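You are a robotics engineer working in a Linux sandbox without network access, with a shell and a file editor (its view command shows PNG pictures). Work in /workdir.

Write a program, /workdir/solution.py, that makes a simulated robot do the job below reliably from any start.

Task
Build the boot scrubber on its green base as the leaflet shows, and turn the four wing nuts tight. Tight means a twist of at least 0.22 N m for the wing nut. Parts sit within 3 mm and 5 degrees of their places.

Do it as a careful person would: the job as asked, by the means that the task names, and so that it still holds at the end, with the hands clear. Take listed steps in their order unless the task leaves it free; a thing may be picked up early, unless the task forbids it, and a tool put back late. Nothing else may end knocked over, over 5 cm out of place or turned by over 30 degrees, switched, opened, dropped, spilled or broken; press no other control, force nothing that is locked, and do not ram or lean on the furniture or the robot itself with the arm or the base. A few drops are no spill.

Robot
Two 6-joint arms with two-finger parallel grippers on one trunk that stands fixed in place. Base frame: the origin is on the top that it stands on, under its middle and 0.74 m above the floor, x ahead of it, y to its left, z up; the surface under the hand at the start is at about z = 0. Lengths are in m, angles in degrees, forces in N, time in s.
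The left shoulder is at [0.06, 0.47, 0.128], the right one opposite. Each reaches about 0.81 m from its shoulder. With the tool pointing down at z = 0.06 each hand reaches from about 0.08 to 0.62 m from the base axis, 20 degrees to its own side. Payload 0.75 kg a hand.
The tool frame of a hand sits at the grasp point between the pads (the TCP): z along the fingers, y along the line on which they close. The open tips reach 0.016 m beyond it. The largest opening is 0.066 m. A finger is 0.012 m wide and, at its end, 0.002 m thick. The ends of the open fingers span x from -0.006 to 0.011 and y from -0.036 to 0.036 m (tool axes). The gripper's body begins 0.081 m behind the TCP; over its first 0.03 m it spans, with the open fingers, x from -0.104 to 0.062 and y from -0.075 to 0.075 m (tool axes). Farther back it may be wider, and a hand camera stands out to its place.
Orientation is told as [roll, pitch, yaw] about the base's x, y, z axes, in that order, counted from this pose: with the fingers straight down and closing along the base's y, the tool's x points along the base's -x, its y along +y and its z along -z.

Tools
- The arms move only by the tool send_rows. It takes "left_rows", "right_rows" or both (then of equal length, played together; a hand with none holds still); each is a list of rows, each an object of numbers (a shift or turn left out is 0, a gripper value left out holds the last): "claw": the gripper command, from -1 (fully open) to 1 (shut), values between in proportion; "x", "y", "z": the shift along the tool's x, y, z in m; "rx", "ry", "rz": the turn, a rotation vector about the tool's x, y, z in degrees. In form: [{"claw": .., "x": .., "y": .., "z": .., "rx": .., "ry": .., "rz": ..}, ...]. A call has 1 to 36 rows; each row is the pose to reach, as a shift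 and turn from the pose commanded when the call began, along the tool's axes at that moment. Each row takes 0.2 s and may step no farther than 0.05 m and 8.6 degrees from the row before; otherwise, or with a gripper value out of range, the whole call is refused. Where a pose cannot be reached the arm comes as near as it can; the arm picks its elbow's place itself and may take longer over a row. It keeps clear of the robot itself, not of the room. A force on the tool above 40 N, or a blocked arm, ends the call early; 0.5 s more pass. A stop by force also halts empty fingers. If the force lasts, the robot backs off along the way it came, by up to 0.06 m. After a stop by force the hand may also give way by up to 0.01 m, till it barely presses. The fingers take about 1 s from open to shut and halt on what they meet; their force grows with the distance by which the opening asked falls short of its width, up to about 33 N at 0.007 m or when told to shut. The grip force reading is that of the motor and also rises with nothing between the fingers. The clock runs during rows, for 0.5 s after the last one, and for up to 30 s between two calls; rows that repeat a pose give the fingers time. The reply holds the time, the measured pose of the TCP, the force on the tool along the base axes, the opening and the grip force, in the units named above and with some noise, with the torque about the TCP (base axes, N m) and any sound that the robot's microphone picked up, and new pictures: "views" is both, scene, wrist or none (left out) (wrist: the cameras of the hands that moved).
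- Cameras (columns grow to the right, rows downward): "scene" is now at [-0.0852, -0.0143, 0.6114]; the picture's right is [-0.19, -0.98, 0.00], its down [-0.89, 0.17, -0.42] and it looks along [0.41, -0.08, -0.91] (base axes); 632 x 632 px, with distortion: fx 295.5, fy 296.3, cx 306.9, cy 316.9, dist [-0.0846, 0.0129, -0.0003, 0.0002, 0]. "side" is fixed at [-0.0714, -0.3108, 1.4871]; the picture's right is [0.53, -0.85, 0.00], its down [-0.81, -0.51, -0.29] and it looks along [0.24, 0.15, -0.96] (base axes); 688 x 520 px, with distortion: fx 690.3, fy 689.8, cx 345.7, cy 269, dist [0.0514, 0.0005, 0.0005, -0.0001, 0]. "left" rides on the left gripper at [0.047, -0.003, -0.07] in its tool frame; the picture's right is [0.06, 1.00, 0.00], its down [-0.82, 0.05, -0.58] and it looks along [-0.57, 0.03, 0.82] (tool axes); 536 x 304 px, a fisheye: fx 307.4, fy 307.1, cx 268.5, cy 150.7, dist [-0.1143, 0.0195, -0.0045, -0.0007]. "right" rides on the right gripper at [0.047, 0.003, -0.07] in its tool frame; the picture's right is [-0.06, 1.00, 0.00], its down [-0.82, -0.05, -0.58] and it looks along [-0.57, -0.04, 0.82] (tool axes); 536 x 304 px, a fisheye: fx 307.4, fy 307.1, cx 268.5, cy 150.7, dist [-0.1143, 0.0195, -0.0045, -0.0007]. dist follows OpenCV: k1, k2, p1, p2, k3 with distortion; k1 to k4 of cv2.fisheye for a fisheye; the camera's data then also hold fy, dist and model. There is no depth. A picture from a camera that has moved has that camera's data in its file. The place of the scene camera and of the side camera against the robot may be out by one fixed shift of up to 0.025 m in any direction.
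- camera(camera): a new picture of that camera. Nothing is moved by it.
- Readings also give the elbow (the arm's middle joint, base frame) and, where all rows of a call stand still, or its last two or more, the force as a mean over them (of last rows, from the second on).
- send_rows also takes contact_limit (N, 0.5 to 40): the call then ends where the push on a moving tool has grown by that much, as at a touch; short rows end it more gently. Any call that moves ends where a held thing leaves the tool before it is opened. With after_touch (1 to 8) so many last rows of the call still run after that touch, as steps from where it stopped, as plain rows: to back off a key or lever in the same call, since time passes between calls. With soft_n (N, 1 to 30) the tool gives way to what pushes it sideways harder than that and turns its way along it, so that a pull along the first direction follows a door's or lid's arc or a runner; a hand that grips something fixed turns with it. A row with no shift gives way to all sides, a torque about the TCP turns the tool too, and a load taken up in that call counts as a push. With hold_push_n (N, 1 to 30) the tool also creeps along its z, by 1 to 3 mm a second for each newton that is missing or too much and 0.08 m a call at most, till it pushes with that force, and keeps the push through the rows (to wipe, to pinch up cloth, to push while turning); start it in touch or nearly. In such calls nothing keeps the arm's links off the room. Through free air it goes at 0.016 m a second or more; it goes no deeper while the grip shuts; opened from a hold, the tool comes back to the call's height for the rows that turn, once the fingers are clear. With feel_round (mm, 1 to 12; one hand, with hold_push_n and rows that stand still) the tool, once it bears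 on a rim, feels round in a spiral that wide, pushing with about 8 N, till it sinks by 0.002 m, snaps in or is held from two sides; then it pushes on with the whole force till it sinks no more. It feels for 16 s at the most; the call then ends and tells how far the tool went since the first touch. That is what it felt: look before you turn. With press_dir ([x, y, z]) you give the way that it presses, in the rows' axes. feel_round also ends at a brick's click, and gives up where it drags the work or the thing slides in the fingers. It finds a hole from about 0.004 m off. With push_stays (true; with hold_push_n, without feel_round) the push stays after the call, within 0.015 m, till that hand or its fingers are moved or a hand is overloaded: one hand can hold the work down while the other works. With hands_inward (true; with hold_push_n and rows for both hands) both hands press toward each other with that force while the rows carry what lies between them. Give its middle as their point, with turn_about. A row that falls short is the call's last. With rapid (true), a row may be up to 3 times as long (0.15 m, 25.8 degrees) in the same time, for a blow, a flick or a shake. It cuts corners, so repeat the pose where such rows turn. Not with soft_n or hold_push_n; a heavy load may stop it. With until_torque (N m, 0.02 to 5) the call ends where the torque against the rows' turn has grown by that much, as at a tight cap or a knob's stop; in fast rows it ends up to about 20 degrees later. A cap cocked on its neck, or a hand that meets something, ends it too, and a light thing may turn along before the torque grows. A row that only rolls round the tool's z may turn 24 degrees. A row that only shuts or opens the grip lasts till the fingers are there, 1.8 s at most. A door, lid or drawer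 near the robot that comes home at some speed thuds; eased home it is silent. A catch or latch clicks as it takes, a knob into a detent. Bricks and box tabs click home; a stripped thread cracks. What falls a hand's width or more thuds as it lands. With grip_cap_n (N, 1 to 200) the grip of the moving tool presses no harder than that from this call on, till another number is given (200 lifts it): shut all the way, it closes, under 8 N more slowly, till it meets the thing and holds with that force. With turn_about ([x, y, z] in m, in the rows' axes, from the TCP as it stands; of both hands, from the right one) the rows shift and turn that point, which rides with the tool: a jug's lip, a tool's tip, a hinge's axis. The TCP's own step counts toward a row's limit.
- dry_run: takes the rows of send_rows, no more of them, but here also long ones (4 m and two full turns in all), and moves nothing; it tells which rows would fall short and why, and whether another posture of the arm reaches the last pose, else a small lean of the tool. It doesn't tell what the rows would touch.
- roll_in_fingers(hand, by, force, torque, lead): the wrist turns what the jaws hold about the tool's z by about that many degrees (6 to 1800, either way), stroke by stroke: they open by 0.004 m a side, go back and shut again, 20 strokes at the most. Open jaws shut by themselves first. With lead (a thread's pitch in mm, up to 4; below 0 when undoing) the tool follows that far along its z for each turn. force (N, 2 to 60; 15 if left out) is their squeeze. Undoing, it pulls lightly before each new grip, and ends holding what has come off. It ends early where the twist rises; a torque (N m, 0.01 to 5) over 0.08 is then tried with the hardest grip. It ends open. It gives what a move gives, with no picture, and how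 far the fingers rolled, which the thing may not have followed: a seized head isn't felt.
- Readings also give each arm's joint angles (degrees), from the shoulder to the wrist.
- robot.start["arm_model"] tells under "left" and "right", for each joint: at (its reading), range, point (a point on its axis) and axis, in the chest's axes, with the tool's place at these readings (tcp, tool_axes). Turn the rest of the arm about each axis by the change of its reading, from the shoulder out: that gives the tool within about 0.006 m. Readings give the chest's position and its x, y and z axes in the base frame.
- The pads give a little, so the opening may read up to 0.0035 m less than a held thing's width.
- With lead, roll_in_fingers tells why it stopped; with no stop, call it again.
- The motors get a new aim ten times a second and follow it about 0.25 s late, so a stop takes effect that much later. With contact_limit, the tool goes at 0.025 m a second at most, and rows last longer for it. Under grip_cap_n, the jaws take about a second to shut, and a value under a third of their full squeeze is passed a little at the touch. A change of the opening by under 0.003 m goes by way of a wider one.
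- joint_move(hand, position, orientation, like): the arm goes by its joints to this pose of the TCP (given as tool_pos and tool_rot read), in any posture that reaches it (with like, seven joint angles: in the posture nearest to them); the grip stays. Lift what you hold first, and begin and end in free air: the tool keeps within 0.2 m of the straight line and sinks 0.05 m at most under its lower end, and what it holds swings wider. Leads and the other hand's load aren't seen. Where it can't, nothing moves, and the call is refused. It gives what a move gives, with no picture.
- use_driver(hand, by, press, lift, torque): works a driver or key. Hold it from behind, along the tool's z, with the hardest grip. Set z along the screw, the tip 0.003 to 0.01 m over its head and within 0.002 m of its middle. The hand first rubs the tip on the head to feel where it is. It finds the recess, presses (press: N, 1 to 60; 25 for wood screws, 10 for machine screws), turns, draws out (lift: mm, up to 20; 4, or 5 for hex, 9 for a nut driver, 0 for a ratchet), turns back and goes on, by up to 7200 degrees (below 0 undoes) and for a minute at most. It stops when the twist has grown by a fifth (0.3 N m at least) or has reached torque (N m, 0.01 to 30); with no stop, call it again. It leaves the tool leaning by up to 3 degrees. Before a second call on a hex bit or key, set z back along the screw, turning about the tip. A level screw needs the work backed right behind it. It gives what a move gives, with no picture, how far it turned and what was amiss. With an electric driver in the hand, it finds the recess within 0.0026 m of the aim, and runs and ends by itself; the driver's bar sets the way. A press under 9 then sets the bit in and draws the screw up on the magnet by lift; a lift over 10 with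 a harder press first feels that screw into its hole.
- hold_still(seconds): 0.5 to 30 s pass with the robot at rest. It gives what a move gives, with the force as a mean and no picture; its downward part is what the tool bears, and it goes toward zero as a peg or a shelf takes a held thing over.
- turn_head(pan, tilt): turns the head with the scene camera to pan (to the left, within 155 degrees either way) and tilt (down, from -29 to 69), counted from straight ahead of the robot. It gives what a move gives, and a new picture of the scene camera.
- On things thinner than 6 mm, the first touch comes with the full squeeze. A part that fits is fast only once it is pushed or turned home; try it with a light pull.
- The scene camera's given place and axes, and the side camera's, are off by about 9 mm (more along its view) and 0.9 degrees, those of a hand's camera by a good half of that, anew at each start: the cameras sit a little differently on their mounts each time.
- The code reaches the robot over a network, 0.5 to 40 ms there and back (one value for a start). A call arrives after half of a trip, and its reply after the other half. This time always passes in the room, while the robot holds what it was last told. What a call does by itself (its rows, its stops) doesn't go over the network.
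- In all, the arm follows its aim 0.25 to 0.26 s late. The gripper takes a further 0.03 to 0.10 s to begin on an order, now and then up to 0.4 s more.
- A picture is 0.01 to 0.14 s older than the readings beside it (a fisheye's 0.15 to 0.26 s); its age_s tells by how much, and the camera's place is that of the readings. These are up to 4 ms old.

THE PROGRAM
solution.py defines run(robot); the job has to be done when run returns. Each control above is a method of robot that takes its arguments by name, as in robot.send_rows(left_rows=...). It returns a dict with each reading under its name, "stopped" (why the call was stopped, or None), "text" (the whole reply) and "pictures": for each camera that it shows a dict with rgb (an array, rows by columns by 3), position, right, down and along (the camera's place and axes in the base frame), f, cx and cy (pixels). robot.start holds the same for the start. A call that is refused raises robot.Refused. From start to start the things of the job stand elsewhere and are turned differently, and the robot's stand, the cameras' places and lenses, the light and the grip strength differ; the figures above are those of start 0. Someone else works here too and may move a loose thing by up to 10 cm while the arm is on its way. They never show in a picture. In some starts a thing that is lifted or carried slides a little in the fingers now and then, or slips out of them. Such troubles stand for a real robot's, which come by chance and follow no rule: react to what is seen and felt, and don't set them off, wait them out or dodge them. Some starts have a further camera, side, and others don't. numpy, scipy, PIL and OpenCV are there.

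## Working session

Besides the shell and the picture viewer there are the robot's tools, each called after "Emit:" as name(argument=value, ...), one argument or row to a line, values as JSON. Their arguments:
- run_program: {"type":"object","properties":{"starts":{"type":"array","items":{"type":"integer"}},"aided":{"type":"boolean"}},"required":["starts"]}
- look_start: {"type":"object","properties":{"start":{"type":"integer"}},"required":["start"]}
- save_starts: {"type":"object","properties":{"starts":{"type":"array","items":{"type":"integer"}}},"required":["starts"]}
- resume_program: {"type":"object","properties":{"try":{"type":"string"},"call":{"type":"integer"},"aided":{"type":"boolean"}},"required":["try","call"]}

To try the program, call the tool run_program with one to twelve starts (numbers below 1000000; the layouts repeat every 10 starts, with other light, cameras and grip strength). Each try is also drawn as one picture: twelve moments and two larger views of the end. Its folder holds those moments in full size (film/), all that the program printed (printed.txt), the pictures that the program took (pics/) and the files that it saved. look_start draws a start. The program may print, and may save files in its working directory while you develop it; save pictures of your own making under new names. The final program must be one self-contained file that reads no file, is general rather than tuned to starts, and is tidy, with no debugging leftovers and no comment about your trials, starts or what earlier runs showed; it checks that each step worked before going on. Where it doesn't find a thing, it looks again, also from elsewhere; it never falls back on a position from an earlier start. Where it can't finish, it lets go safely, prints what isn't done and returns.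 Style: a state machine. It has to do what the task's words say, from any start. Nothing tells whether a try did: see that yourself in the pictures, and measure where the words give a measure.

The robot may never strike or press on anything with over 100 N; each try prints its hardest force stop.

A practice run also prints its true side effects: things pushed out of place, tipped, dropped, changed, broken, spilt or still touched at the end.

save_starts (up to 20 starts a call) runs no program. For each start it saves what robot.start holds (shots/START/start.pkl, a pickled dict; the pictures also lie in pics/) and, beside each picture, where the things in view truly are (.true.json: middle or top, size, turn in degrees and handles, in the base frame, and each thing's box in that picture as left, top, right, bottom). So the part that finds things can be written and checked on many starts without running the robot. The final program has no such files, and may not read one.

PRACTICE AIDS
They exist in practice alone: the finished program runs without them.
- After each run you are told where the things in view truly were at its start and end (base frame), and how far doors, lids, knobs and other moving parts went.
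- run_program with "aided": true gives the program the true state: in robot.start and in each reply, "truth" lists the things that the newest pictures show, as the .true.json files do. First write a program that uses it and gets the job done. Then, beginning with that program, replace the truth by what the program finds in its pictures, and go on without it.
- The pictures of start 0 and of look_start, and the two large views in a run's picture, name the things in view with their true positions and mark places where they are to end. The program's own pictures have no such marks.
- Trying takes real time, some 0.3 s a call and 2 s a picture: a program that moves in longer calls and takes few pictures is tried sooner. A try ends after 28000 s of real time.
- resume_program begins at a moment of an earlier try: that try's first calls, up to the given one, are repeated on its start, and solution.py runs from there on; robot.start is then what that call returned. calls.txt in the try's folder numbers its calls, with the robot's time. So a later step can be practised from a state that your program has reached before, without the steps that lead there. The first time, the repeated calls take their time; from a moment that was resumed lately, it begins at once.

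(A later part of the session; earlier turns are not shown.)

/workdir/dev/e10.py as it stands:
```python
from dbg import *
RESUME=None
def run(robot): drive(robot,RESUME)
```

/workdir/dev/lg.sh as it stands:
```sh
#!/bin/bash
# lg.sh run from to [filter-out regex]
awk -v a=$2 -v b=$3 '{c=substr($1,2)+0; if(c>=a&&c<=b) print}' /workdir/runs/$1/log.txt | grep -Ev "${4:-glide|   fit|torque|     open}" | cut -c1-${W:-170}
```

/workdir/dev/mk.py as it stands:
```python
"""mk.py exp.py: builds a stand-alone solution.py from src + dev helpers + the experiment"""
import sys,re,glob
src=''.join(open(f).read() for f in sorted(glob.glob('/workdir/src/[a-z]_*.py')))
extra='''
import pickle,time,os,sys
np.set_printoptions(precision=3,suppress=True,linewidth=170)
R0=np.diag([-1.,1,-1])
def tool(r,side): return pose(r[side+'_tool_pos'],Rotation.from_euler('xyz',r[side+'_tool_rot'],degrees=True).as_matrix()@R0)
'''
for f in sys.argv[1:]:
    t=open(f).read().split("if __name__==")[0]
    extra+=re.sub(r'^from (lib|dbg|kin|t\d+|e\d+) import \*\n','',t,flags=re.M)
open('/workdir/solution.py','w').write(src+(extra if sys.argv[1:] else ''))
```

```bash
cd /workdir; cat dev/dbg.py; grep -c -i "heard\|thud" runs/02[24]_start*/log.txt
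```

```text
from lib import *
SC=np.array([1e3,1e3,1e3,1/DEG,1/DEG,1/DEG])
_log=[None]; CALLS=[0]; NOW=[0.0]; TRUTH={}; _n=[0]
def log(*a):
    if _log[0] is None: _log[0]=open('log.txt','a')
    print('[%d %.0f c%.0f]'%(CALLS[0],NOW[0],time.process_time()),*[np.round(x,2) if isinstance(x,(np.ndarray,float)) else x for x in a],file=_log[0],flush=True)
class Spy:
    def __init__(s,robot): s._r=robot; s.start=robot.start; s.Refused=robot.Refused; s.last=robot.start
    def __getattr__(s,name):
        f=getattr(s._r,name)
        def g(**k):
            r=f(**k); CALLS[0]+=1; NOW[0]=r.get('time_s',NOW[0]); s.last=r
            if r.get('truth'): TRUTH['now']=r['truth']
            t=r.get('text','')
            if r.get('stopped') or 'out of reach' in t or any(not a.startswith(('left','right','chest','pictures','truth','text','head','time_s','stopped','taken','stops so far')) for a in r): log('!!',name,(r.get('stopped') or '')[:90],{a:b for a,b in r.items() if not a.startswith(('left','right','chest','pictures','truth','text','head','time_s','stopped','stops so far'))},[a for a in r if 'reach' in a])
            return r
        return g
def overlay(view,bodies,scene,scale=1.0):
    im=cv2.resize(np.ascontiguousarray(view.rgb[...,::-1]),None,fx=scale,fy=scale,interpolation=cv2.INTER_CUBIC)
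    for b in bodies:
        e=Edges(view,b,scene)
        if not len(e.points): continue
        off,tr=e.search(2)
        for p,o,t in zip(e.pixels,off,tr):
            c=(0,255,0) if t>0.25 and abs(o)<0.5 else (0,255,255) if t>0.25 and abs(o)<1 else (0,0,255) if t>0.25 else (255,0,255)
            q=(p+0.5)*scale-0.5; cv2.circle(im,(int(q[0]*8),int(q[1]*8)),6,c,-1,cv2.LINE_AA,3)
    return im
def snap(tag,ims):
    h=max(i.shape[0] for i in ims); name='d%03d_%d_%s.jpg'%(CALLS[0],_n[0],tag); _n[0]=(_n[0]+1)%10
    cv2.imwrite(name,np.hstack([np.pad(i,((0,h-i.shape[0]),(0,0),(0,0))) for i in ims]),[1,90]); return name
_fit=fit
def fit(sightings,beliefs,reaches=(6,3,2)):
    s=_fit(sightings,beliefs,reaches); tag=sys._getframe(1).f_code.co_name
    if tag not in ('place_head','find_leaflet','sight_fingers'):
        V=list(dict.fromkeys(v for v,_,_ in sightings))
        name=snap(tag,[overlay(v,[b for w,b,_ in sightings if w is v],[c for w,_,c in sightings if w is v][0],1.5) for v in V])
    else: name=tag
    if tag!='place_head': log('   fit',name,' '.join('%.0f/%.0f'%tuple(x) for x in s),*['| '+' '.join('%.1f'%x for x in b.strain()*b.sigma*SC) for b in beliefs])
    return s
def truth_of(part):
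    name=part.kind.name.split()[-2:]; c=carry(part.frame,(lambda p:(p.min(0)+p.max(0))/2)(np.concatenate([s.corners for s in part.solids])))
    T=[t for t in TRUTH.get('now',[]) if name[0] in t['name']]
    if not T: return 'no truth'
    t=min(T,key=lambda t:norm(np.array(t['centre'])-c))
    return 'truth-est %s yaw %.1f'%(((np.array(t['centre'])-c)*1e3).round(1),wrap(t['yaw']*DEG-yaw_of(part.frame),np.pi/2)/DEG)
def save_state(b):
    c=b.cell; B=b.bench
    pickle.dump(dict(arms=[(a.calibration,a.mount,a.trim,a.finger_sighting,a.base_sightings) for a in b.arms],base=B.base.frame,leaf=[l.frame for l in B.leaflet],head=(B.head_shift,B.head_turn),
        parts=[(p.kind.name,p.frame,p.seat) for p in B.parts],astray=[p.astray for p in B.parts],racks=[r.frame for r in B.racks],upset=[k.name for k in B.upset],unexplained=B.unexplained,step=None if b.surveyed_for is None else [k.name for k in b.surveyed_for],calls=CALLS[0]),open('state_%d.pkl'%CALLS[0],'wb'))
def load_state(b,path):
    S=pickle.load(open(path,'rb')); B=b.bench; CALLS[0]=S['calls']
    for a,s in zip(b.arms,S['arms']): a.calibration,a.mount,a.trim,a.finger_sighting,a.base_sightings=s; a.lose_aim()
    B.base=Body(BASE,S['base']); B.leaflet=[Body(LEAFLET,f) for f in S['leaf']]; B.head_shift,B.head_turn=S['head']; B.parts=[]
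    for n,f,seat in S['parts']:
        p=Part([k for k in SEARCH_ORDER if k.name==n][0],f); p.seat=seat; B.parts.append(p); p.solids=SPUN_NUT if seat is not None and p.kind is NUT else p.solids
    for p,a in zip(B.parts,S.get('astray',[])): p.astray=a
    b.surveyed_for=[k for k in SEARCH_ORDER if k.name in S['step']] if isinstance(S['step'],list) else None; b.ready=True
    B.upset={k for k in SEARCH_ORDER if k.name in S.get('upset',[])}; B.racks=[Body(RACK,flattened(f)) for f in S.get('racks',[])]; B.unexplained=S.get('unexplained',B.unexplained)
def wrap_log(cls,name,after):
    f=getattr(cls,name)
    def g(self,*a,**k):
        r=f(self,*a,**k); after(self,r,*a,**k); return r
    g.__name__=name; setattr(cls,name,g)
def _glide(arm,r,tool,*a,**k):
    if VERBOSE: log('     glide',arm.side[0],'z %.1f'%(tool[2,3]*1e3),'err',(gap(arm.tool,tool)*SC).round(1),'F',arm.reply[arm.side+'_wrist_force'],'o %.1f'%(arm.opening*1e3),'STOP' if r else '')
VERBOSE=True
wrap_log(Arm,'glide',_glide)
wrap_log(Cell,'survey',lambda c,r,*a,**k:log('stock',' '.join('%s(%d,%d)'%(p.kind.name[:3],*(p.frame[:2,3]*1e3)) for p in c.bench.parts if p.seat is None)))
wrap_log(Cell,'adjust',lambda c,r:log('adjust',r,c.bench.base.frame[:3,3]*1e3,yaw_of(c.bench.base.frame)/DEG))
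wrap_log(Builder,'measure_held',lambda b,r,**k:log('  held %.2f'%r,b.watching,'from target',(gap(b.move.part.frame,b.move.target)*SC).round(1),'in hand',(gap(inverse(b.move.grip.tool@b.cell.held[b.move.arm][1]),pose())*SC).round(1)))
_ag=agreement
def agreement(view,body,scene):
    a=_ag(view,body,scene); log('   agree %.2f'%a,sys._getframe(1).f_code.co_name); return a
MOVES=[]
_send=Arm.send
def send(arm,aims,opening=None,**o):
    before=(NOW[0],arm.aim,arm.reading,arm.aim_age<np.inf); r=_send(arm,aims,opening,**o)
    MOVES.append((arm.side,before,np.array(aims,np.float32),NOW[0],arm.reading,arm.load,bool(r),sys._getframe(1).f_locals.get('free',False),sys._getframe(1).f_locals.get('last'),arm.trim.copy(),o)); return r
Arm.send=send
def drive(robot,resume=None,until=None,prepare=None):
    import traceback
    robot=Spy(robot); t=time.time()
    if resume and 'left' not in robot.start.get('pictures',{}) or resume and 'right' not in robot.start['pictures'] or resume and 'left_tool_pos' not in robot.start:
        r=dict(robot._r.hold_still(seconds=0.5)); r['pictures']={s:robot._r.camera(camera=s)['pictures'][s] for s in SHOULDERS}; robot.start=r
    b=Builder(robot); state=b.get_ready
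    if resume: load_state(b,resume); b.cell.adjust(); CALLS[0]+=3; state=b.choose
    if prepare: prepare(b)
    while state:
        name=state.__name__
        if name=='choose': save_state(b)
        if until and until(b,name): break
        m=b.move; log('==',name,*([m.arm.side,m.part.kind.name,'seat',m.seat,'tilt %.0f'%(m.grip.tilt/DEG),'at',(m.part.frame[:3,3]*1e3).round(),round(yaw_of(m.part.frame)/DEG),'to',(m.target[:2,3]*1e3).round()] if name in('inspect','grasp','draw_near') else []))
        def logged():
            try: return state()
            except Exception as e:
                log('SETBACK',name,repr(e),'' if isinstance(e,Setback) else traceback.format_exc()); raise
        logged.__name__=name
        try:
            if name in('finish','report'): state=b.advance(state)
            else: state=b.advance(logged)
        except Exception: print('CRASH',traceback.format_exc()[-300:]); break
    print('t %.0f calls %d'%(NOW[0],CALLS[0]))
    log('real %.0f'%(time.time()-t)); pickle.dump(MOVES,open('moves.pkl','wb')); return b
wrap_log(Builder,'twist_torque',lambda b,r:log('    torque',r,'J6 %.1f'%(b.move.arm.reading[5]/DEG),'z %.1f'%((b.move.arm.tool@inverse(b.move.grip.tool)-b.move.target)[2,3]*1e3),'o %.1f'%(b.move.arm.opening*1e3),'F',b.move.arm.reply[b.move.arm.side+'_wrist_force']))
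wrap_log(Bench,'still_there',lambda B,r,*a:log('  still_there',r))
wrap_log(Bench,'pinpoint',lambda B,r,v,p,*a:log('  pinpoint',r,(p.frame[:3,3]*1e3).round(1),round(yaw_of(p.frame)/DEG,1)))
wrap_log(Builder,'on_pegs',lambda b,r:log('  on_pegs',r))
wrap_log(Builder,'feel_around',lambda b,r,*a:log('  FEEL',a))
wrap_log(Arm,'set_opening',lambda a,r,o:log('     open',a.side[0],'%.1f -> %.1f'%(o*1e3,r*1e3)))
wrap_log(Cell,'go_and_see',lambda c,r,arm,*a,**k:log('  go_and_see',arm.side[0],r))
_trace=Bench.trace
def trace(B,views,part,radius):
    pickle.dump(dict(views=[(dict(rgb=v.rgb,f=v.focal[0],fy=v.focal[1],cx=v.centre[0],cy=v.centre[1],dist=v.dist,model='fisheye',position=v.eye,right=v.frame[:3,0],down=v.frame[:3,1],along=v.frame[:3,2]),[(_SOL.index(id(s.solids)),s.frame) for s in v.screens]) for v in views],
        base=B.base.frame,leaf=[l.frame for l in B.leaflet],racks=[r.frame for r in B.racks],parts=[(p.kind.name,p.frame,p.seat) for p in B.parts if p is not part],part=(part.kind.name,part.frame),radius=radius),open('hunt_%d.pkl'%CALLS[0],'wb'))
    r=_trace(B,views,part,radius); log('  TRACE',part.kind.name,r,len(views),(part.frame[:3,3]*1e3).round(),'up',part.frame[2,:3]); return r
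SOLIDS=[FINGERS[-1],FINGERS[1],ARM_FOOT,*ARM_LINKS,PALM]; _SOL=[id(s) for s in SOLIDS]
Bench.trace=trace
wrap_log(Bench,'track_base',lambda B,r,*a:log('  track_base',r,B.base.frame[:3,3]*1e3,yaw_of(B.base.frame)/DEG))
runs/022_start50/log.txt:0
runs/022_start51/log.txt:0
runs/022_start52/log.txt:0
runs/022_start53/log.txt:0
runs/022_start54/log.txt:0
runs/022_start55/log.txt:0
runs/022_start56/log.txt:0
runs/022_start57/log.txt:0
runs/022_start58/log.txt:1
runs/022_start59/log.txt:0
runs/024_start60/log.txt:2
runs/024_start61/log.txt:2
runs/024_start62/log.txt:0
runs/024_start63/log.txt:3
runs/024_start64/log.txt:1
runs/024_start65/log.txt:2
runs/024_start66/log.txt:2
runs/024_start67/log.txt:1
runs/024_start68/log.txt:1
runs/024_start69/log.txt:3
```

```bash
cd /workdir; W=190 dev/lg.sh 024_start63 1255 1285 | cut -c1-200; cat dev/t58.py
```

```text
[1257 2944 c106]   go_and_see r True
[1257 2944 c106] == align
[1259 2944 c107]   held 0.53 True from target [ 3.6  1.6 31.9  1.3 -0.1  0. ] in hand [ 1.  -0.1  0.2  0.1 -0.9 -0.2]
[1263 2948 c108]   held 0.50 True from target [-2.5 -0.2 22.  -2.  -0.3 -0. ] in hand [ 0.8 -0.   0.4 -0.1  1.  -0.3]
[1263 2948 c108] == insert
[1271 2960 c109]   held 0.55 True from target [-0.3  0.6  8.4  0.3  0.1 -0. ] in hand [ 1.5  0.1  2.3  0.1  0.4 -0. ]
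[1271 2960 c109]   on_pegs True
[1271 2960 c109] == start_nut
[1272 2961 c109] !! send_rows stopped in row 2 (left hand): the force on the tool passed its limit at 40 N (the readings {} []
[1276 2967 c109] == align
[1278 2967 c110] SETBACK align Setback('the base is not where it was') 
[1278 2967 c110] == recover
[1279 2970 c110] == lay_down
[1285 2990 c110] == choose
[1285 2990 c110] == review
from rec import *
for d in sorted(glob.glob('/workdir/runs/0[12][0-9]_start*')):
    run=os.path.basename(d)
    if not os.path.exists(d+'/log.txt') or int(run[:3])<int(sys.argv[1]): continue
    L=list(loglines(run))
    for i,(c,t,s) in enumerate(L):
        if s.startswith('  held'): h=nums(s)
        if s.startswith('== grasp'): head=s
        if s.startswith('== start_nut'):
            j=next(j for j in range(i+1,len(L)) if L[j][2].startswith('== ')); nxt=L[j][2].split()[1]
            ex=[l[:60] for _,_,l in L[i:j] if l.startswith('!!')]
            F=[nums(l.split(' F ')[1])[:3] for _,_,l in L[i:j] if 'glide' in l]
            if nxt!='run_down' or ex or len(sys.argv)>2: print(run[1:3],run[-2:],c,head.split()[2][0],head.split()[6],'from',h[1:6],'hand',h[7],h[9],h[11],'->',nxt,ex)
```

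```bash
cd /workdir; cp -r src src_028; cd dev; python3 mk.py dbg.py e10.py; cd ..; python3 -c "import solution"
```

```text
(no output)
```

Emit:
run_program(
  starts=[70,71,72,73,74,75,76,77,78,79],
)

```text
start 70: the program ran to its end; ended at 2772 s after 1219 calls; force stops 0; side effects: none; picture: runs/028_start70/film.png
truly, at the start (base frame, m): black sole brush middle [0.486, -0.126, 0.023], turned 177.0 degrees; red sole brush middle [0.396, 0.086, 0.023], turned -38.0 degrees; red sole brush middle [0.234, 0.274, 0.023], turned -96.0 degrees; black sole brush middle [0.109, 0.128, 0.023], turned -109.0 degrees; scraper bar middle [0.256, 0.362, 0.016], turned 6.0 degrees; yellow side brush middle [0.295, -0.352, 0.02], turned -97.0 degrees; cover strip middle [0.222, -0.554, 0.018], turned -90.0 degrees; scraper bar middle [0.512, 0.106, 0.016], turned -90.0 degrees; yellow side brush middle [0.292, -0.454, 0.02], turned -85.0 degrees; cover strip middle [0.221, -0.612, 0.018], turned -90.0 degrees; spacer tube middle [0.577, -0.102, 0.018], turned -14.0 degrees; spacer tube middle [0.473, -0.248, 0.018], turned -33.0 degrees; spacer tube middle [0.394, -0.606, 0.018], turned 157.0 degrees; spacer tube middle [0.416, -0.373, 0.018], turned -97.0 degrees; wing nut middle [0.275, -0.673, 0.01], turned 61.0 degrees; wing nut middle [0.44, -0.165, 0.01], turned 98.0 degrees
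truly, at the end (base frame, m): black sole brush middle [0.313, -0.081, 0.032], turned 90.0 degrees; red sole brush middle [0.314, -0.173, 0.032], turned -90.0 degrees; red sole brush middle [0.313, -0.128, 0.032], turned 90.0 degrees; black sole brush middle [0.314, -0.219, 0.032], turned 90.0 degrees; scraper bar middle [0.245, -0.15, 0.041], turned -90.0 degrees; yellow side brush middle [0.314, -0.248, 0.084], turned 90.0 degrees; cover strip middle [0.313, -0.262, 0.108], turned -90.0 degrees; scraper bar middle [0.381, -0.151, 0.041], turned 90.0 degrees; yellow side brush middle [0.314, -0.053, 0.084], turned -90.0 degrees; cover strip middle [0.314, -0.039, 0.108], turned -90.0 degrees; spacer tube middle [0.381, -0.039, 0.047], turned -24.0 degrees; spacer tube middle [0.382, -0.263, 0.047], turned -29.0 degrees; spacer tube middle [0.245, -0.039, 0.047], turned -98.0 degrees; spacer tube middle [0.245, -0.262, 0.047], turned -94.0 degrees; wing nut middle [0.381, -0.039, 0.122], turned -137.0 degrees; wing nut middle [0.245, -0.039, 0.122], turned 149.0 degrees
the boot scrubber is built and its wing nuts are tight
t 2772 calls 1219

start 71: the program ran to its end; ended at 2647 s after 1177 calls; force stops 0; side effects: none; picture: runs/028_start71/film.png
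truly, at the start (base frame, m): black sole brush middle [0.148, 0.286, 0.023], turned 95.0 degrees; red sole brush middle [0.165, 0.352, 0.023], turned -83.0 degrees; red sole brush middle [0.531, 0.387, 0.023], turned -26.0 degrees; black sole brush middle [0.3, 0.488, 0.023], turned 154.0 degrees; scraper bar middle [0.394, 0.448, 0.016], turned -92.0 degrees; yellow side brush middle [0.211, -0.095, 0.02], turned -83.0 degrees; cover strip middle [0.281, -0.276, 0.018], turned -94.0 degrees; scraper bar middle [0.446, 0.361, 0.016], turned -90.0 degrees; yellow side brush middle [0.178, -0.196, 0.02], turned -87.0 degrees; cover strip middle [0.277, -0.334, 0.018], turned -94.0 degrees; spacer tube middle [0.53, 0.131, 0.018], turned -151.0 degrees; spacer tube middle [0.393, -0.042, 0.018], turned 160.0 degrees; spacer tube middle [0.444, -0.162, 0.018], turned -4.0 degrees; spacer tube middle [0.433, -0.435, 0.018], turned 7.0 degrees; wing nut middle [0.405, 0.2, 0.01], turned 149.0 degrees; wing nut middle [0.442, 0.072, 0.01], turned -124.0 degrees
truly, at the end (base frame, m): black sole brush middle [0.264, 0.17, 0.032], turned 91.0 degrees; red sole brush middle [0.264, 0.078, 0.032], turned -89.0 degrees; red sole brush middle [0.264, 0.124, 0.032], turned -89.0 degrees; black sole brush middle [0.264, 0.032, 0.032], turned 90.0 degrees; scraper bar middle [0.332, 0.101, 0.041], turned 91.0 degrees; yellow side brush middle [0.263, 0.199, 0.084], turned -89.0 degrees; cover strip middle [0.263, 0.214, 0.108], turned 90.0 degrees; scraper bar middle [0.195, 0.1, 0.041], turned -90.0 degrees; yellow side brush middle [0.265, 0.004, 0.084], turned 90.0 degrees; cover strip middle [0.265, -0.011, 0.108], turned -90.0 degrees; spacer tube middle [0.331,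 0.214, 0.047], turned 174.0 degrees; spacer tube middle [0.196, -0.012, 0.047], turned -138.0 degrees; spacer tube middle [0.195, 0.213, 0.047], turned -24.0 degrees; spacer tube middle [0.333, -0.01, 0.047], turned 61.0 degrees; wing nut middle [0.197, -0.011, 0.122], turned -144.0 degrees; wing nut middle [0.331, 0.214, 0.122], turned 82.0 degrees
setback in grasp: the black sole brush has been moved
the boot scrubber is built and its wing nuts are tight
t 2647 calls 1177

start 72: the program ran to its end; ended at 2964 s after 1262 calls; force stops 1, the hardest at 40 N; side effects: none; picture: runs/028_start72/film.png
truly, at the start (base frame, m): black sole brush middle [0.303, 0.144, 0.023], turned -98.0 degrees; red sole brush middle [0.294, 0.226, 0.023], turned -108.0 degrees; red sole brush middle [0.301, 0.322, 0.023], turned 85.0 degrees; black sole brush middle [0.688, 0.126, 0.023], turned -32.0 degrees; scraper bar middle [0.409, 0.429, 0.016], turned 160.0 degrees; yellow side brush middle [0.278, -0.247, 0.02], turned -100.0 degrees; cover strip middle [0.284, -0.45, 0.018], turned -84.0 degrees; scraper bar middle [0.476, 0.212, 0.016], turned -73.0 degrees; yellow side brush middle [0.305, -0.345, 0.02], turned -90.0 degrees; cover strip middle [0.29, -0.508, 0.018], turned -84.0 degrees; spacer tube middle [0.513, -0.173, 0.018], turned 136.0 degrees; spacer tube middle [0.423, -0.311, 0.018], turned 72.0 degrees; spacer tube middle [0.389, -0.57, 0.018], turned 145.0 degrees; spacer tube middle [0.471, -0.42, 0.018], turned -47.0 degrees; wing nut middle [0.476, -0.349, 0.01], turned -19.0 degrees; wing nut middle [0.42, -0.473, 0.01], turned 36.0 degrees
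truly, at the end (base frame, m): black sole brush middle [0.314, 0.02, 0.032], turned -90.0 degrees; red sole brush middle [0.314, -0.073, 0.032], turned -90.0 degrees; red sole brush middle [0.314, -0.027, 0.032], turned 90.0 degrees; black sole brush middle [0.314, -0.119, 0.032], turned 90.0 degrees; scraper bar middle [0.246, -0.05, 0.041], turned -90.0 degrees; yellow side brush middle [0.314, -0.147, 0.084], turned 90.0 degrees; cover strip middle [0.314, -0.162, 0.108], turned -90.0 degrees; scraper bar middle [0.382, -0.05, 0.041], turned 90.0 degrees; yellow side brush middle [0.314, 0.047, 0.084], turned -90.0 degrees; cover strip middle [0.314, 0.062, 0.108], turned 90.0 degrees; spacer tube middle [0.381, -0.162, 0.047], turned 141.0 degrees; spacer tube middle [0.245, -0.162, 0.047], turned 72.0 degrees; spacer tube middle [0.382, 0.062, 0.047], turned -82.0 degrees; spacer tube middle [0.246, 0.062, 0.047], turned 9.0 degrees; wing nut middle [0.246, 0.062, 0.122], turned 178.0 degrees; wing nut middle [0.382, -0.162, 0.122], turned -8.0 degrees
setback in grasp: the red sole brush has been moved
setback in run_down: the fingers did not close on the wing nut
the boot scrubber is built and its wing nuts are tight
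t 2964 calls 1262

start 73: the program ran to its end; ended at 3032 s after 1254 calls; force stops 0; side effects: none; picture: runs/028_start73/film.png
truly, at the start (base frame, m): black sole brush middle [0.261, 0.346, 0.023], turned -88.0 degrees; red sole brush middle [0.553, 0.172, 0.023], turned 53.0 degrees; red sole brush middle [0.284, 0.593, 0.023], turned 51.0 degrees; black sole brush middle [0.268, 0.452, 0.023], turned -72.0 degrees; scraper bar middle [0.427, 0.481, 0.016], turned -93.0 degrees; yellow side brush middle [0.333, -0.06, 0.02], turned -90.0 degrees; cover strip middle [0.184, -0.235, 0.018], turned -79.0 degrees; scraper bar middle [0.572, 0.393, 0.016], turned -128.0 degrees; yellow side brush middle [0.31, -0.15, 0.02], turned -87.0 degrees; cover strip middle [0.196, -0.292, 0.018], turned -79.0 degrees; spacer tube middle [0.506, 0.023, 0.018], turned -90.0 degrees; spacer tube middle [0.513, -0.163, 0.018], turned -108.0 degrees; spacer tube middle [0.368, -0.269, 0.018], turned 147.0 degrees; spacer tube middle [0.385, -0.337, 0.018], turned 119.0 degrees; wing nut middle [0.505, -0.069, 0.01], turned 110.0 degrees; wing nut middle [0.382, -0.215, 0.01], turned 0.0 degrees
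truly, at the end (base frame, m): black sole brush middle [0.314, 0.219, 0.032], turned -89.0 degrees; red sole brush middle [0.315, 0.128, 0.032], turned 91.0 degrees; red sole brush middle [0.313, 0.174, 0.032], turned 91.0 degrees; black sole brush middle [0.314, 0.081, 0.032], turned -89.0 degrees; scraper bar middle [0.246, 0.15, 0.041], turned -89.0 degrees; yellow side brush middle [0.313, 0.248, 0.084], turned -90.0 degrees; cover strip middle [0.313, 0.262, 0.108], turned 90.0 degrees; scraper bar middle [0.382, 0.152, 0.041], turned 91.0 degrees; yellow side brush middle [0.315, 0.053, 0.084], turned 90.0 degrees; cover strip middle [0.314, 0.038, 0.108], turned -89.0 degrees; spacer tube middle [0.381, 0.264, 0.047], turned -97.0 degrees; spacer tube middle [0.245, 0.262, 0.047], turned 11.0 degrees; spacer tube middle [0.247, 0.038, 0.047], turned 175.0 degrees; spacer tube middle [0.383, 0.039, 0.047], turned -127.0 degrees; wing nut middle [0.383, 0.039, 0.122], turned 55.0 degrees; wing nut middle [0.245, 0.262, 0.122], turned -126.0 degrees
setback in grasp: the red sole brush has been moved
setback in grasp: the red sole brush has been moved
the boot scrubber is built and its wing nuts are tight
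t 3032 calls 1254

start 74: the program ran to its end; ended at 2936 s after 1409 calls; force stops 0; side effects: none; picture: runs/028_start74/film.png
truly, at the start (base frame, m): black sole brush middle [0.104, 0.138, 0.023], turned 119.0 degrees; red sole brush middle [0.225, 0.322, 0.023], turned -89.0 degrees; red sole brush middle [0.272, 0.457, 0.023], turned 84.0 degrees; black sole brush middle [0.279, 0.392, 0.023], turned -92.0 degrees; scraper bar middle [0.434, 0.372, 0.016], turned -85.0 degrees; yellow side brush middle [0.265, -0.132, 0.02], turned -90.0 degrees; cover strip middle [0.335, -0.323, 0.018], turned -91.0 degrees; scraper bar middle [0.619, 0.281, 0.016], turned 135.0 degrees; yellow side brush middle [0.271, -0.233, 0.02], turned -103.0 degrees; cover strip middle [0.334, -0.381, 0.018], turned -91.0 degrees; spacer tube middle [0.471, 0.144, 0.018], turned 128.0 degrees; spacer tube middle [0.578, 0.055, 0.018], turned 95.0 degrees; spacer tube middle [0.494, -0.173, 0.018], turned 62.0 degrees; spacer tube middle [0.48, -0.354, 0.018], turned -64.0 degrees; wing nut middle [0.576, 0.134, 0.01], turned 7.0 degrees; wing nut middle [0.465, -0.007, 0.01], turned 90.0 degrees
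truly, at the end (base frame, m): black sole brush middle [0.315, 0.12, 0.032], turned -90.0 degrees; red sole brush middle [0.315, 0.073, 0.032], turned -90.0 degrees; red sole brush middle [0.316, 0.027, 0.032], turned 90.0 degrees; black sole brush middle [0.315, -0.019, 0.032], turned -90.0 degrees; scraper bar middle [0.247, 0.051, 0.041], turned -90.0 degrees; yellow side brush middle [0.315, -0.047, 0.084], turned 90.0 degrees; cover strip middle [0.29, 0.279, 0.004], turned 69.0 degrees; scraper bar middle [0.383, 0.051, 0.041], turned 90.0 degrees; yellow side brush middle [0.315, 0.148, 0.084], turned -90.0 degrees; cover strip middle [0.315, -0.061, 0.108], turned -90.0 degrees; spacer tube middle [0.383, 0.162, 0.047], turned 126.0 degrees; spacer tube middle [0.247, 0.162, 0.047], turned 90.0 degrees; spacer tube middle [0.383, -0.062, 0.047], turned 100.0 degrees; spacer tube middle [0.247, -0.062, 0.047], turned -2.0 degrees; wing nut middle [0.576, 0.134, 0.01], turned 7.0 degrees; wing nut middle [0.465, -0.007, 0.01], turned 90.0 degrees
setback in grasp: a pose is out of reach
setback in lower: the base is not where it was
setback in lower: the base is not where it was
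setback in lower: the base is not where it was
setback in lower: the base is not where it was
setback in lower: the base is not where it was
setback in align: the cover strip does not go on
setback in lower: the base is not where it was
setback in lower: the base is not where it was
setback in lower: the base is not where it was
setback in review: the base is lost
setback in review: the base is lost
setback in review: the base is lost
setback in review: the base is lost
setback in review: the base is lost
not done: 1 x cover strip, 4 x wing nut
t 2936 calls 1409

start 75: the program ran to its end; ended at 2814 s after 1186 calls; force stops 0; side effects: none; picture: runs/028_start75/film.png
truly, at the start (base frame, m): black sole brush middle [0.151, 0.228, 0.023], turned -98.0 degrees; red sole brush middle [0.247, 0.297, 0.023], turned 97.0 degrees; red sole brush middle [0.348, 0.502, 0.023], turned -42.0 degrees; black sole brush middle [0.222, 0.378, 0.023], turned -75.0 degrees; scraper bar middle [0.458, 0.348, 0.016], turned -93.0 degrees; yellow side brush middle [0.299, -0.149, 0.02], turned -92.0 degrees; cover strip middle [0.176, -0.249, 0.018], turned -73.0 degrees; scraper bar middle [0.551, 0.357, 0.016], turned 79.0 degrees; yellow side brush middle [0.387, -0.253, 0.02], turned -86.0 degrees; cover strip middle [0.192, -0.305, 0.018], turned -73.0 degrees; spacer tube middle [0.481, 0.067, 0.018], turned -49.0 degrees; spacer tube middle [0.586, 0.081, 0.018], turned -92.0 degrees; spacer tube middle [0.504, -0.082, 0.018], turned -160.0 degrees; spacer tube middle [0.531, 0.022, 0.018], turned 39.0 degrees; wing nut middle [0.463, -0.076, 0.01], turned -92.0 degrees; wing nut middle [0.47, 0.122, 0.01], turned 93.0 degrees
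truly, at the end (base frame, m): black sole brush middle [0.315, 0.12, 0.032], turned -90.0 degrees; red sole brush middle [0.314, 0.073, 0.032], turned 90.0 degrees; red sole brush middle [0.315, 0.028, 0.032], turned -90.0 degrees; black sole brush middle [0.314, -0.018, 0.032], turned -90.0 degrees; scraper bar middle [0.246, 0.05, 0.041], turned -90.0 degrees; yellow side brush middle [0.315, -0.047, 0.084], turned 90.0 degrees; cover strip middle [0.314, 0.162, 0.108], turned 90.0 degrees; scraper bar middle [0.383, 0.051, 0.041], turned 90.0 degrees; yellow side brush middle [0.314, 0.148, 0.084], turned -90.0 degrees; cover strip middle [0.315, -0.061, 0.108], turned -90.0 degrees; spacer tube middle [0.382, 0.163, 0.047], turned -170.0 degrees; spacer tube middle [0.383, -0.061, 0.047], turned 38.0 degrees; spacer tube middle [0.247, -0.061, 0.047], turned -137.0 degrees; spacer tube middle [0.247, 0.162, 0.047], turned 5.0 degrees; wing nut middle [0.246, 0.162, 0.122], turned -126.0 degrees; wing nut middle [0.382, 0.163, 0.122], turned -122.0 degrees
the boot scrubber is built and its wing nuts are tight
t 2814 calls 1186

start 76: the program ran to its end; ended at 2839 s after 1218 calls; force stops 0; side effects: none; picture: runs/028_start76/film.png
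truly, at the start (base frame, m): black sole brush middle [0.37, 0.341, 0.023], turned 83.0 degrees; red sole brush middle [0.381, 0.41, 0.023], turned -92.0 degrees; red sole brush middle [0.242, 0.615, 0.023], turned -123.0 degrees; black sole brush middle [0.394, 0.492, 0.023], turned -101.0 degrees; scraper bar middle [0.618, 0.249, 0.016], turned 1.0 degrees; yellow side brush middle [0.299, -0.05, 0.02], turned -85.0 degrees; cover strip middle [0.302, -0.229, 0.018], turned -88.0 degrees; scraper bar middle [0.571, 0.447, 0.016], turned 105.0 degrees; yellow side brush middle [0.34, -0.139, 0.02], turned -91.0 degrees; cover strip middle [0.304, -0.287, 0.018], turned -88.0 degrees; spacer tube middle [0.519, -0.141, 0.018], turned -98.0 degrees; spacer tube middle [0.421, -0.236, 0.018], turned 126.0 degrees; spacer tube middle [0.456, -0.028, 0.018], turned -111.0 degrees; spacer tube middle [0.451, -0.319, 0.018], turned -135.0 degrees; wing nut middle [0.375, -0.366, 0.01], turned -128.0 degrees; wing nut middle [0.489, -0.244, 0.01], turned -45.0 degrees
truly, at the end (base frame, m): black sole brush middle [0.314, 0.22, 0.032], turned 90.0 degrees; red sole brush middle [0.315, 0.127, 0.032], turned -90.0 degrees; red sole brush middle [0.315, 0.173, 0.032], turned -90.0 degrees; black sole brush middle [0.315, 0.082, 0.032], turned -90.0 degrees; scraper bar middle [0.246, 0.15, 0.041], turned -89.0 degrees; yellow side brush middle [0.314, 0.248, 0.084], turned -90.0 degrees; cover strip middle [0.314, 0.262, 0.108], turned 90.0 degrees; scraper bar middle [0.382, 0.151, 0.041], turned 91.0 degrees; yellow side brush middle [0.315, 0.053, 0.084], turned 90.0 degrees; cover strip middle [0.315, 0.038, 0.108], turned -90.0 degrees; spacer tube middle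 [0.245, 0.262, 0.047], turned -5.0 degrees; spacer tube middle [0.382, 0.263, 0.047], turned -127.0 degrees; spacer tube middle [0.247, 0.038, 0.047], turned -122.0 degrees; spacer tube middle [0.383, 0.039, 0.047], turned -25.0 degrees; wing nut middle [0.247, 0.038, 0.122], turned -6.0 degrees; wing nut middle [0.245, 0.262, 0.122], turned -122.0 degrees
setback in grasp: the red sole brush has been moved
the boot scrubber is built and its wing nuts are tight
t 2839 calls 1218

start 77: the program ran to its end; ended at 3270 s after 1373 calls; force stops 0; side effects: none; picture: runs/028_start77/film.png
truly, at the start (base frame, m): black sole brush middle [0.443, 0.384, 0.023], turned 177.0 degrees; red sole brush middle [0.563, 0.312, 0.023], turned 169.0 degrees; red sole brush middle [0.322, 0.497, 0.023], turned -97.0 degrees; black sole brush middle [0.307, 0.317, 0.023], turned -84.0 degrees; scraper bar middle [0.221, 0.598, 0.016], turned 18.0 degrees; yellow side brush middle [0.32, -0.085, 0.02], turned -92.0 degrees; cover strip middle [0.28, -0.302, 0.018], turned -114.0 degrees; scraper bar middle [0.493, 0.456, 0.016], turned 91.0 degrees; yellow side brush middle [0.263, -0.181, 0.02], turned -97.0 degrees; cover strip middle [0.256, -0.354, 0.018], turned -114.0 degrees; spacer tube middle [0.472, -0.1, 0.018], turned -44.0 degrees; spacer tube middle [0.415, -0.313, 0.018], turned 75.0 degrees; spacer tube middle [0.566, 0.12, 0.018], turned 169.0 degrees; spacer tube middle [0.477, -0.371, 0.018], turned 164.0 degrees; wing nut middle [0.489, 0.174, 0.01], turned -100.0 degrees; wing nut middle [0.389, -0.177, 0.01], turned 146.0 degrees
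truly, at the end (base frame, m): black sole brush middle [0.315, 0.17, 0.032], turned -90.0 degrees; red sole brush middle [0.315, 0.077, 0.032], turned -90.0 degrees; red sole brush middle [0.315, 0.124, 0.032], turned -90.0 degrees; black sole brush middle [0.315, 0.031, 0.032], turned -90.0 degrees; scraper bar middle [0.382, 0.1, 0.041], turned 90.0 degrees; yellow side brush middle [0.315, 0.003, 0.084], turned 90.0 degrees; cover strip middle [0.314, 0.213, 0.108], turned 90.0 degrees; scraper bar middle [0.246, 0.1, 0.041], turned -90.0 degrees; yellow side brush middle [0.314, 0.198, 0.084], turned -90.0 degrees; cover strip middle [0.315, -0.012, 0.108], turned -90.0 degrees; spacer tube middle [0.383, -0.012, 0.047], turned -8.0 degrees; spacer tube middle [0.246, -0.011, 0.047], turned 134.0 degrees; spacer tube middle [0.381, 0.213, 0.047], turned 172.0 degrees; spacer tube middle [0.246, 0.213, 0.047], turned -89.0 degrees; wing nut middle [0.246, 0.213, 0.122], turned 58.0 degrees; wing nut middle [0.246, -0.011, 0.122], turned 0.0 degrees
setback in insert: a pose is out of reach
setback in run_down: the fingers did not close on the wing nut
setback in run_down: the fingers did not close on the wing nut
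the boot scrubber is built and its wing nuts are tight
t 3270 calls 1373

start 78: the program ran to its end; ended at 2852 s after 1220 calls; force stops 0; side effects: none; picture: runs/028_start78/film.png
truly, at the start (base frame, m): black sole brush middle [0.238, 0.037, 0.023], turned -74.0 degrees; red sole brush middle [0.422, 0.221, 0.023], turned 1.0 degrees; red sole brush middle [0.101, 0.263, 0.023], turned 133.0 degrees; black sole brush middle [0.289, 0.185, 0.023], turned -91.0 degrees; scraper bar middle [0.489, 0.11, 0.016], turned -100.0 degrees; yellow side brush middle [0.264, -0.351, 0.02], turned -81.0 degrees; cover strip middle [0.305, -0.526, 0.018], turned -90.0 degrees; scraper bar middle [0.583, 0.052, 0.016], turned -99.0 degrees; yellow side brush middle [0.31, -0.453, 0.02], turned -95.0 degrees; cover strip middle [0.305, -0.584, 0.018], turned -90.0 degrees; spacer tube middle [0.454, -0.49, 0.018], turned -96.0 degrees; spacer tube middle [0.472, -0.353, 0.018], turned -6.0 degrees; spacer tube middle [0.423, -0.322, 0.018], turned -29.0 degrees; spacer tube middle [0.169, -0.577, 0.018], turned 129.0 degrees; wing nut middle [0.438, -0.444, 0.01], turned 176.0 degrees; wing nut middle [0.526, -0.115, 0.01], turned 38.0 degrees
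truly, at the end (base frame, m): black sole brush middle [0.314, -0.22, 0.032], turned -90.0 degrees; red sole brush middle [0.314, -0.174, 0.032], turned -90.0 degrees; red sole brush middle [0.315, -0.128, 0.032], turned 90.0 degrees; black sole brush middle [0.314, -0.081, 0.032], turned 90.0 degrees; scraper bar middle [0.246, -0.15, 0.041], turned -90.0 degrees; yellow side brush middle [0.315, -0.053, 0.084], turned -90.0 degrees; cover strip middle [0.314, -0.262, 0.108], turned -90.0 degrees; scraper bar middle [0.382, -0.15, 0.041], turned 90.0 degrees; yellow side brush middle [0.314, -0.248, 0.084], turned 90.0 degrees; cover strip middle [0.314, -0.039, 0.108], turned -90.0 degrees; spacer tube middle [0.246, -0.038, 0.047], turned -35.0 degrees; spacer tube middle [0.246, -0.263, 0.047], turned -2.0 degrees; spacer tube middle [0.382, -0.263, 0.047], turned 7.0 degrees; spacer tube middle [0.382, -0.039, 0.047], turned 129.0 degrees; wing nut middle [0.382, -0.039, 0.122], turned -32.0 degrees; wing nut middle [0.382, -0.263, 0.122], turned 148.0 degrees
the boot scrubber is built and its wing nuts are tight
t 2852 calls 1220

start 79: the program ran to its end; ended at 2840 s after 1262 calls; force stops 0; side effects: none; picture: runs/028_start79/film.png
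truly, at the start (base frame, m): black sole brush middle [0.333, 0.247, 0.023], turned -94.0 degrees; red sole brush middle [0.246, 0.317, 0.023], turned -88.0 degrees; red sole brush middle [0.282, 0.503, 0.023], turned 53.0 degrees; black sole brush middle [0.316, 0.406, 0.023], turned 94.0 degrees; scraper bar middle [0.46, 0.376, 0.016], turned -90.0 degrees; yellow side brush middle [0.341, -0.141, 0.02], turned 92.0 degrees; cover strip middle [0.301, -0.323, 0.018], turned -90.0 degrees; scraper bar middle [0.598, 0.319, 0.016], turned -98.0 degrees; yellow side brush middle [0.275, -0.241, 0.02], turned 82.0 degrees; cover strip middle [0.301, -0.381, 0.018], turned -90.0 degrees; spacer tube middle [0.588, 0.06, 0.018], turned 65.0 degrees; spacer tube middle [0.463, -0.069, 0.018], turned -168.0 degrees; spacer tube middle [0.257, -0.447, 0.018], turned 78.0 degrees; spacer tube middle [0.468, 0.015, 0.018], turned 57.0 degrees; wing nut middle [0.492, 0.108, 0.01], turned 45.0 degrees; wing nut middle [0.5, 0.059, 0.01], turned 168.0 degrees
truly, at the end (base frame, m): black sole brush middle [0.314, 0.12, 0.032], turned -90.0 degrees; red sole brush middle [0.314, 0.074, 0.032], turned -90.0 degrees; red sole brush middle [0.314, 0.027, 0.032], turned 90.0 degrees; black sole brush middle [0.315, -0.019, 0.032], turned 90.0 degrees; scraper bar middle [0.247, 0.05, 0.041], turned -89.0 degrees; yellow side brush middle [0.316, -0.047, 0.084], turned 90.0 degrees; cover strip middle [0.314, 0.163, 0.108], turned 90.0 degrees; scraper bar middle [0.383, 0.052, 0.041], turned 90.0 degrees; yellow side brush middle [0.314, 0.148, 0.084], turned -90.0 degrees; cover strip middle [0.315, -0.062, 0.108], turned -90.0 degrees; spacer tube middle [0.382, 0.163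, 0.047], turned 31.0 degrees; spacer tube middle [0.247, -0.062, 0.047], turned -113.0 degrees; spacer tube middle [0.383, -0.061, 0.047], turned 141.0 degrees; spacer tube middle [0.246, 0.162, 0.047], turned 53.0 degrees; wing nut middle [0.382, 0.163, 0.122], turned 56.0 degrees; wing nut middle [0.246, 0.162, 0.122], turned -128.0 degrees
setback in grasp: the black sole brush has slipped out
setback in grasp: the fingers did not close on the scraper bar
the boot scrubber is built and its wing nuts are tight
t 2840 calls 1262
```

```bash
cd /workdir; for s in 70 71 72 73 74 75 76 77 78 79; do echo "--- $s"; grep -h "SETBACK\|!!" runs/028_start$s/log.txt | grep -v "until_torque\|the torque against\|twist" | cut -c1-170 | head -24; done; ls runs/028_start70 | grep -v "^d[0-9]\|state_"
```

```text
--- 70
[347 820 c53] !! send_rows stopped in row 11 (right hand): the force on the tool changed by as much as was asked; the {} []
[795 1798 c112] !! send_rows stopped in row 3 (right hand): the torque grew by the amount asked; the commanded pose is  {} []
[924 2100 c120] !! send_rows stopped in row 25 (right hand): the torque grew by the amount asked; the commanded pose is {} []
[1052 2396 c127] !! send_rows stopped in row 3 (right hand): the torque grew by the amount asked; the commanded pose is  {} []
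[1197 2730 c135] !! send_rows stopped in row 18 (right hand): the torque grew by the amount asked; the commanded pose is {} []
--- 71
[93 211 c20] SETBACK grasp Setback('the black sole brush has been moved') 
[623 1317 c100] !! send_rows  {} ['left hand out of reach, approached as far as the arm can']
[772 1665 c112] !! send_rows stopped in row 25 (left hand): the torque grew by the amount asked; the commanded pose is  {} []
[894 1967 c120] !! send_rows stopped in row 23 (left hand): the torque grew by the amount asked; the commanded pose is  {} []
[1012 2245 c128] !! send_rows stopped in row 25 (right hand): the torque grew by the amount asked; the commanded pose is {} []
[1153 2600 c137] !! send_rows stopped in row 24 (left hand): the torque grew by the amount asked; the commanded pose is  {} []
--- 72
[127 275 c24] SETBACK grasp Setback('the red sole brush has been moved') 
[215 510 c42] !! send_rows stopped in row 11 (left hand): the force on the tool passed its limit at 40 N (the reading {} []
[806 1856 c120] !! send_rows stopped in row 23 (right hand): the torque grew by the amount asked; the commanded pose is {} []
[928 2154 c127] !! send_rows stopped in row 24 (right hand): the torque grew by the amount asked; the commanded pose is {} []
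[1033 2380 c135] SETBACK run_down Setback('the fingers did not close on the wing nut') 
[1092 2561 c138] !! send_rows stopped in row 25 (right hand): the torque grew by the amount asked; the commanded pose is {} []
[1236 2917 c148] !! send_rows stopped in row 25 (left hand): the torque grew by the amount asked; the commanded pose is  {} []
--- 73
[92 204 c18] SETBACK grasp Setback('the red sole brush has been moved') 
[174 367 c33] SETBACK grasp Setback('the red sole brush has been moved') 
[757 1714 c115] !! send_rows stopped in row 26 (right hand): the torque grew by the amount asked; the commanded pose is {} []
[896 2086 c123] !! send_rows stopped in row 26 (left hand): the torque grew by the amount asked; the commanded pose is  {} []
[1070 2540 c136] !! send_rows stopped in row 25 (left hand): the torque grew by the amount asked; the commanded pose is  {} []
[1233 2988 c158] !! send_rows stopped in row 23 (left hand): the torque grew by the amount asked; the commanded pose is  {} []
--- 74
[254 570 c58] SETBACK grasp Setback('a pose is out of reach') 
[645 1424 c121] SETBACK lower Setback('the base is not where it was') 
[695 1538 c130] SETBACK lower Setback('the base is not where it was') 
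[747 1654 c139] SETBACK lower Setback('the base is not where it was') 
[797 1766 c148] SETBACK lower Setback('the base is not where it was') 
[865 1904 c158] SETBACK lower Setback('the base is not where it was') 
[1055 2252 c187] SETBACK align Setback('the cover strip does not go on') 
[1190 2486 c209] SETBACK lower Setback('the base is not where it was') 
[1322 2711 c231] SETBACK lower Setback('the base is not where it was') 
[1389 2843 c241] SETBACK lower Setback('the base is not where it was') 
[1401 2876 c253] SETBACK review Setback('the base is lost') 
[1403 2889 c264] SETBACK review Setback('the base is lost') 
[1407 2911 c275] SETBACK review Setback('the base is lost') 
[1408 2924 c287] SETBACK review Setback('the base is lost') 
[1409 2936 c298] SETBACK review Setback('the base is lost') 
--- 75
[758 1712 c106] !! send_rows stopped in row 26 (left hand): the torque grew by the amount asked; the commanded pose is  {} []
[878 2012 c113] !! send_rows stopped in row 26 (right hand): the torque grew by the amount asked; the commanded pose is {} []
[996 2298 c120] !! send_rows stopped in row 25 (right hand): the torque grew by the amount asked; the commanded pose is {} []
[1162 2766 c144] !! send_rows stopped in row 25 (left hand): the torque grew by the amount asked; the commanded pose is  {} []
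--- 76
[162 327 c26] SETBACK grasp Setback('the red sole brush has been moved') 
[775 1716 c113] !! send_rows stopped in row 26 (right hand): the torque grew by the amount asked; the commanded pose is {} []
[914 2077 c122] !! send_rows stopped in row 26 (left hand): the torque grew by the amount asked; the commanded pose is  {} []
[1055 2434 c131] !! send_rows stopped in row 24 (left hand): the torque grew by the amount asked; the commanded pose is  {} []
[1194 2795 c140] !! send_rows stopped in row 26 (left hand): the torque grew by the amount asked; the commanded pose is  {} []
--- 77
[814 1899 c124] !! send_rows stopped in row 3 (left hand): the torque grew by the amount asked; the commanded pose is n {} []
[933 2196 c132] !! send_rows stopped in row 26 (right hand): the torque grew by the amount asked; the commanded pose is {} []
[1082 2571 c141] !! send_rows stopped in row 3 (left hand): the torque grew by the amount asked; the commanded pose is n {} []
[1158 2731 c152] SETBACK insert Setback('a pose is out of reach') 
[1273 3022 c163] SETBACK run_down Setback('the fingers did not close on the wing nut') 
[1319 3146 c165] SETBACK run_down Setback('the fingers did not close on the wing nut') 
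[1354 3237 c168] !! send_rows stopped in row 15 (left hand): the torque grew by the amount asked; the commanded pose is  {} []
--- 78
[592 1342 c102] !! send_rows stopped in row 9 (right hand): the force on the tool changed by as much as was asked; the  {} []
[806 1861 c126] !! send_rows stopped in row 25 (right hand): the torque grew by the amount asked; the commanded pose is {} []
[931 2160 c133] !! send_rows stopped in row 3 (right hand): the torque grew by the amount asked; the commanded pose is  {} []
[1064 2487 c141] !! send_rows stopped in row 25 (right hand): the torque grew by the amount asked; the commanded pose is {} []
[1201 2814 c152] !! send_rows stopped in row 3 (right hand): the torque grew by the amount asked; the commanded pose is  {} []
--- 79
[97 220 c23] !! send_rows stopped in row 11 (left hand): the held thing left the tool; the commanded pose is now the {} []
[97 220 c23] SETBACK grasp Setback('the black sole brush has slipped out') 
[234 500 c52] SETBACK grasp Setback('the fingers did not close on the scraper bar') 
[851 1870 c144] !! send_rows stopped in row 25 (right hand): the torque grew by the amount asked; the commanded pose is {} []
[977 2170 c151] !! send_rows stopped in row 24 (right hand): the torque grew by the amount asked; the commanded pose is {} []
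[1101 2460 c157] !! send_rows stopped in row 26 (left hand): the torque grew by the amount asked; the commanded pose is  {} []
[1237 2792 c165] !! send_rows stopped in row 24 (left hand): the torque grew by the amount asked; the commanded pose is  {} []
calls.txt
film
film.png
log.txt
moves.pkl
pics
printed.txt
solution.py
```

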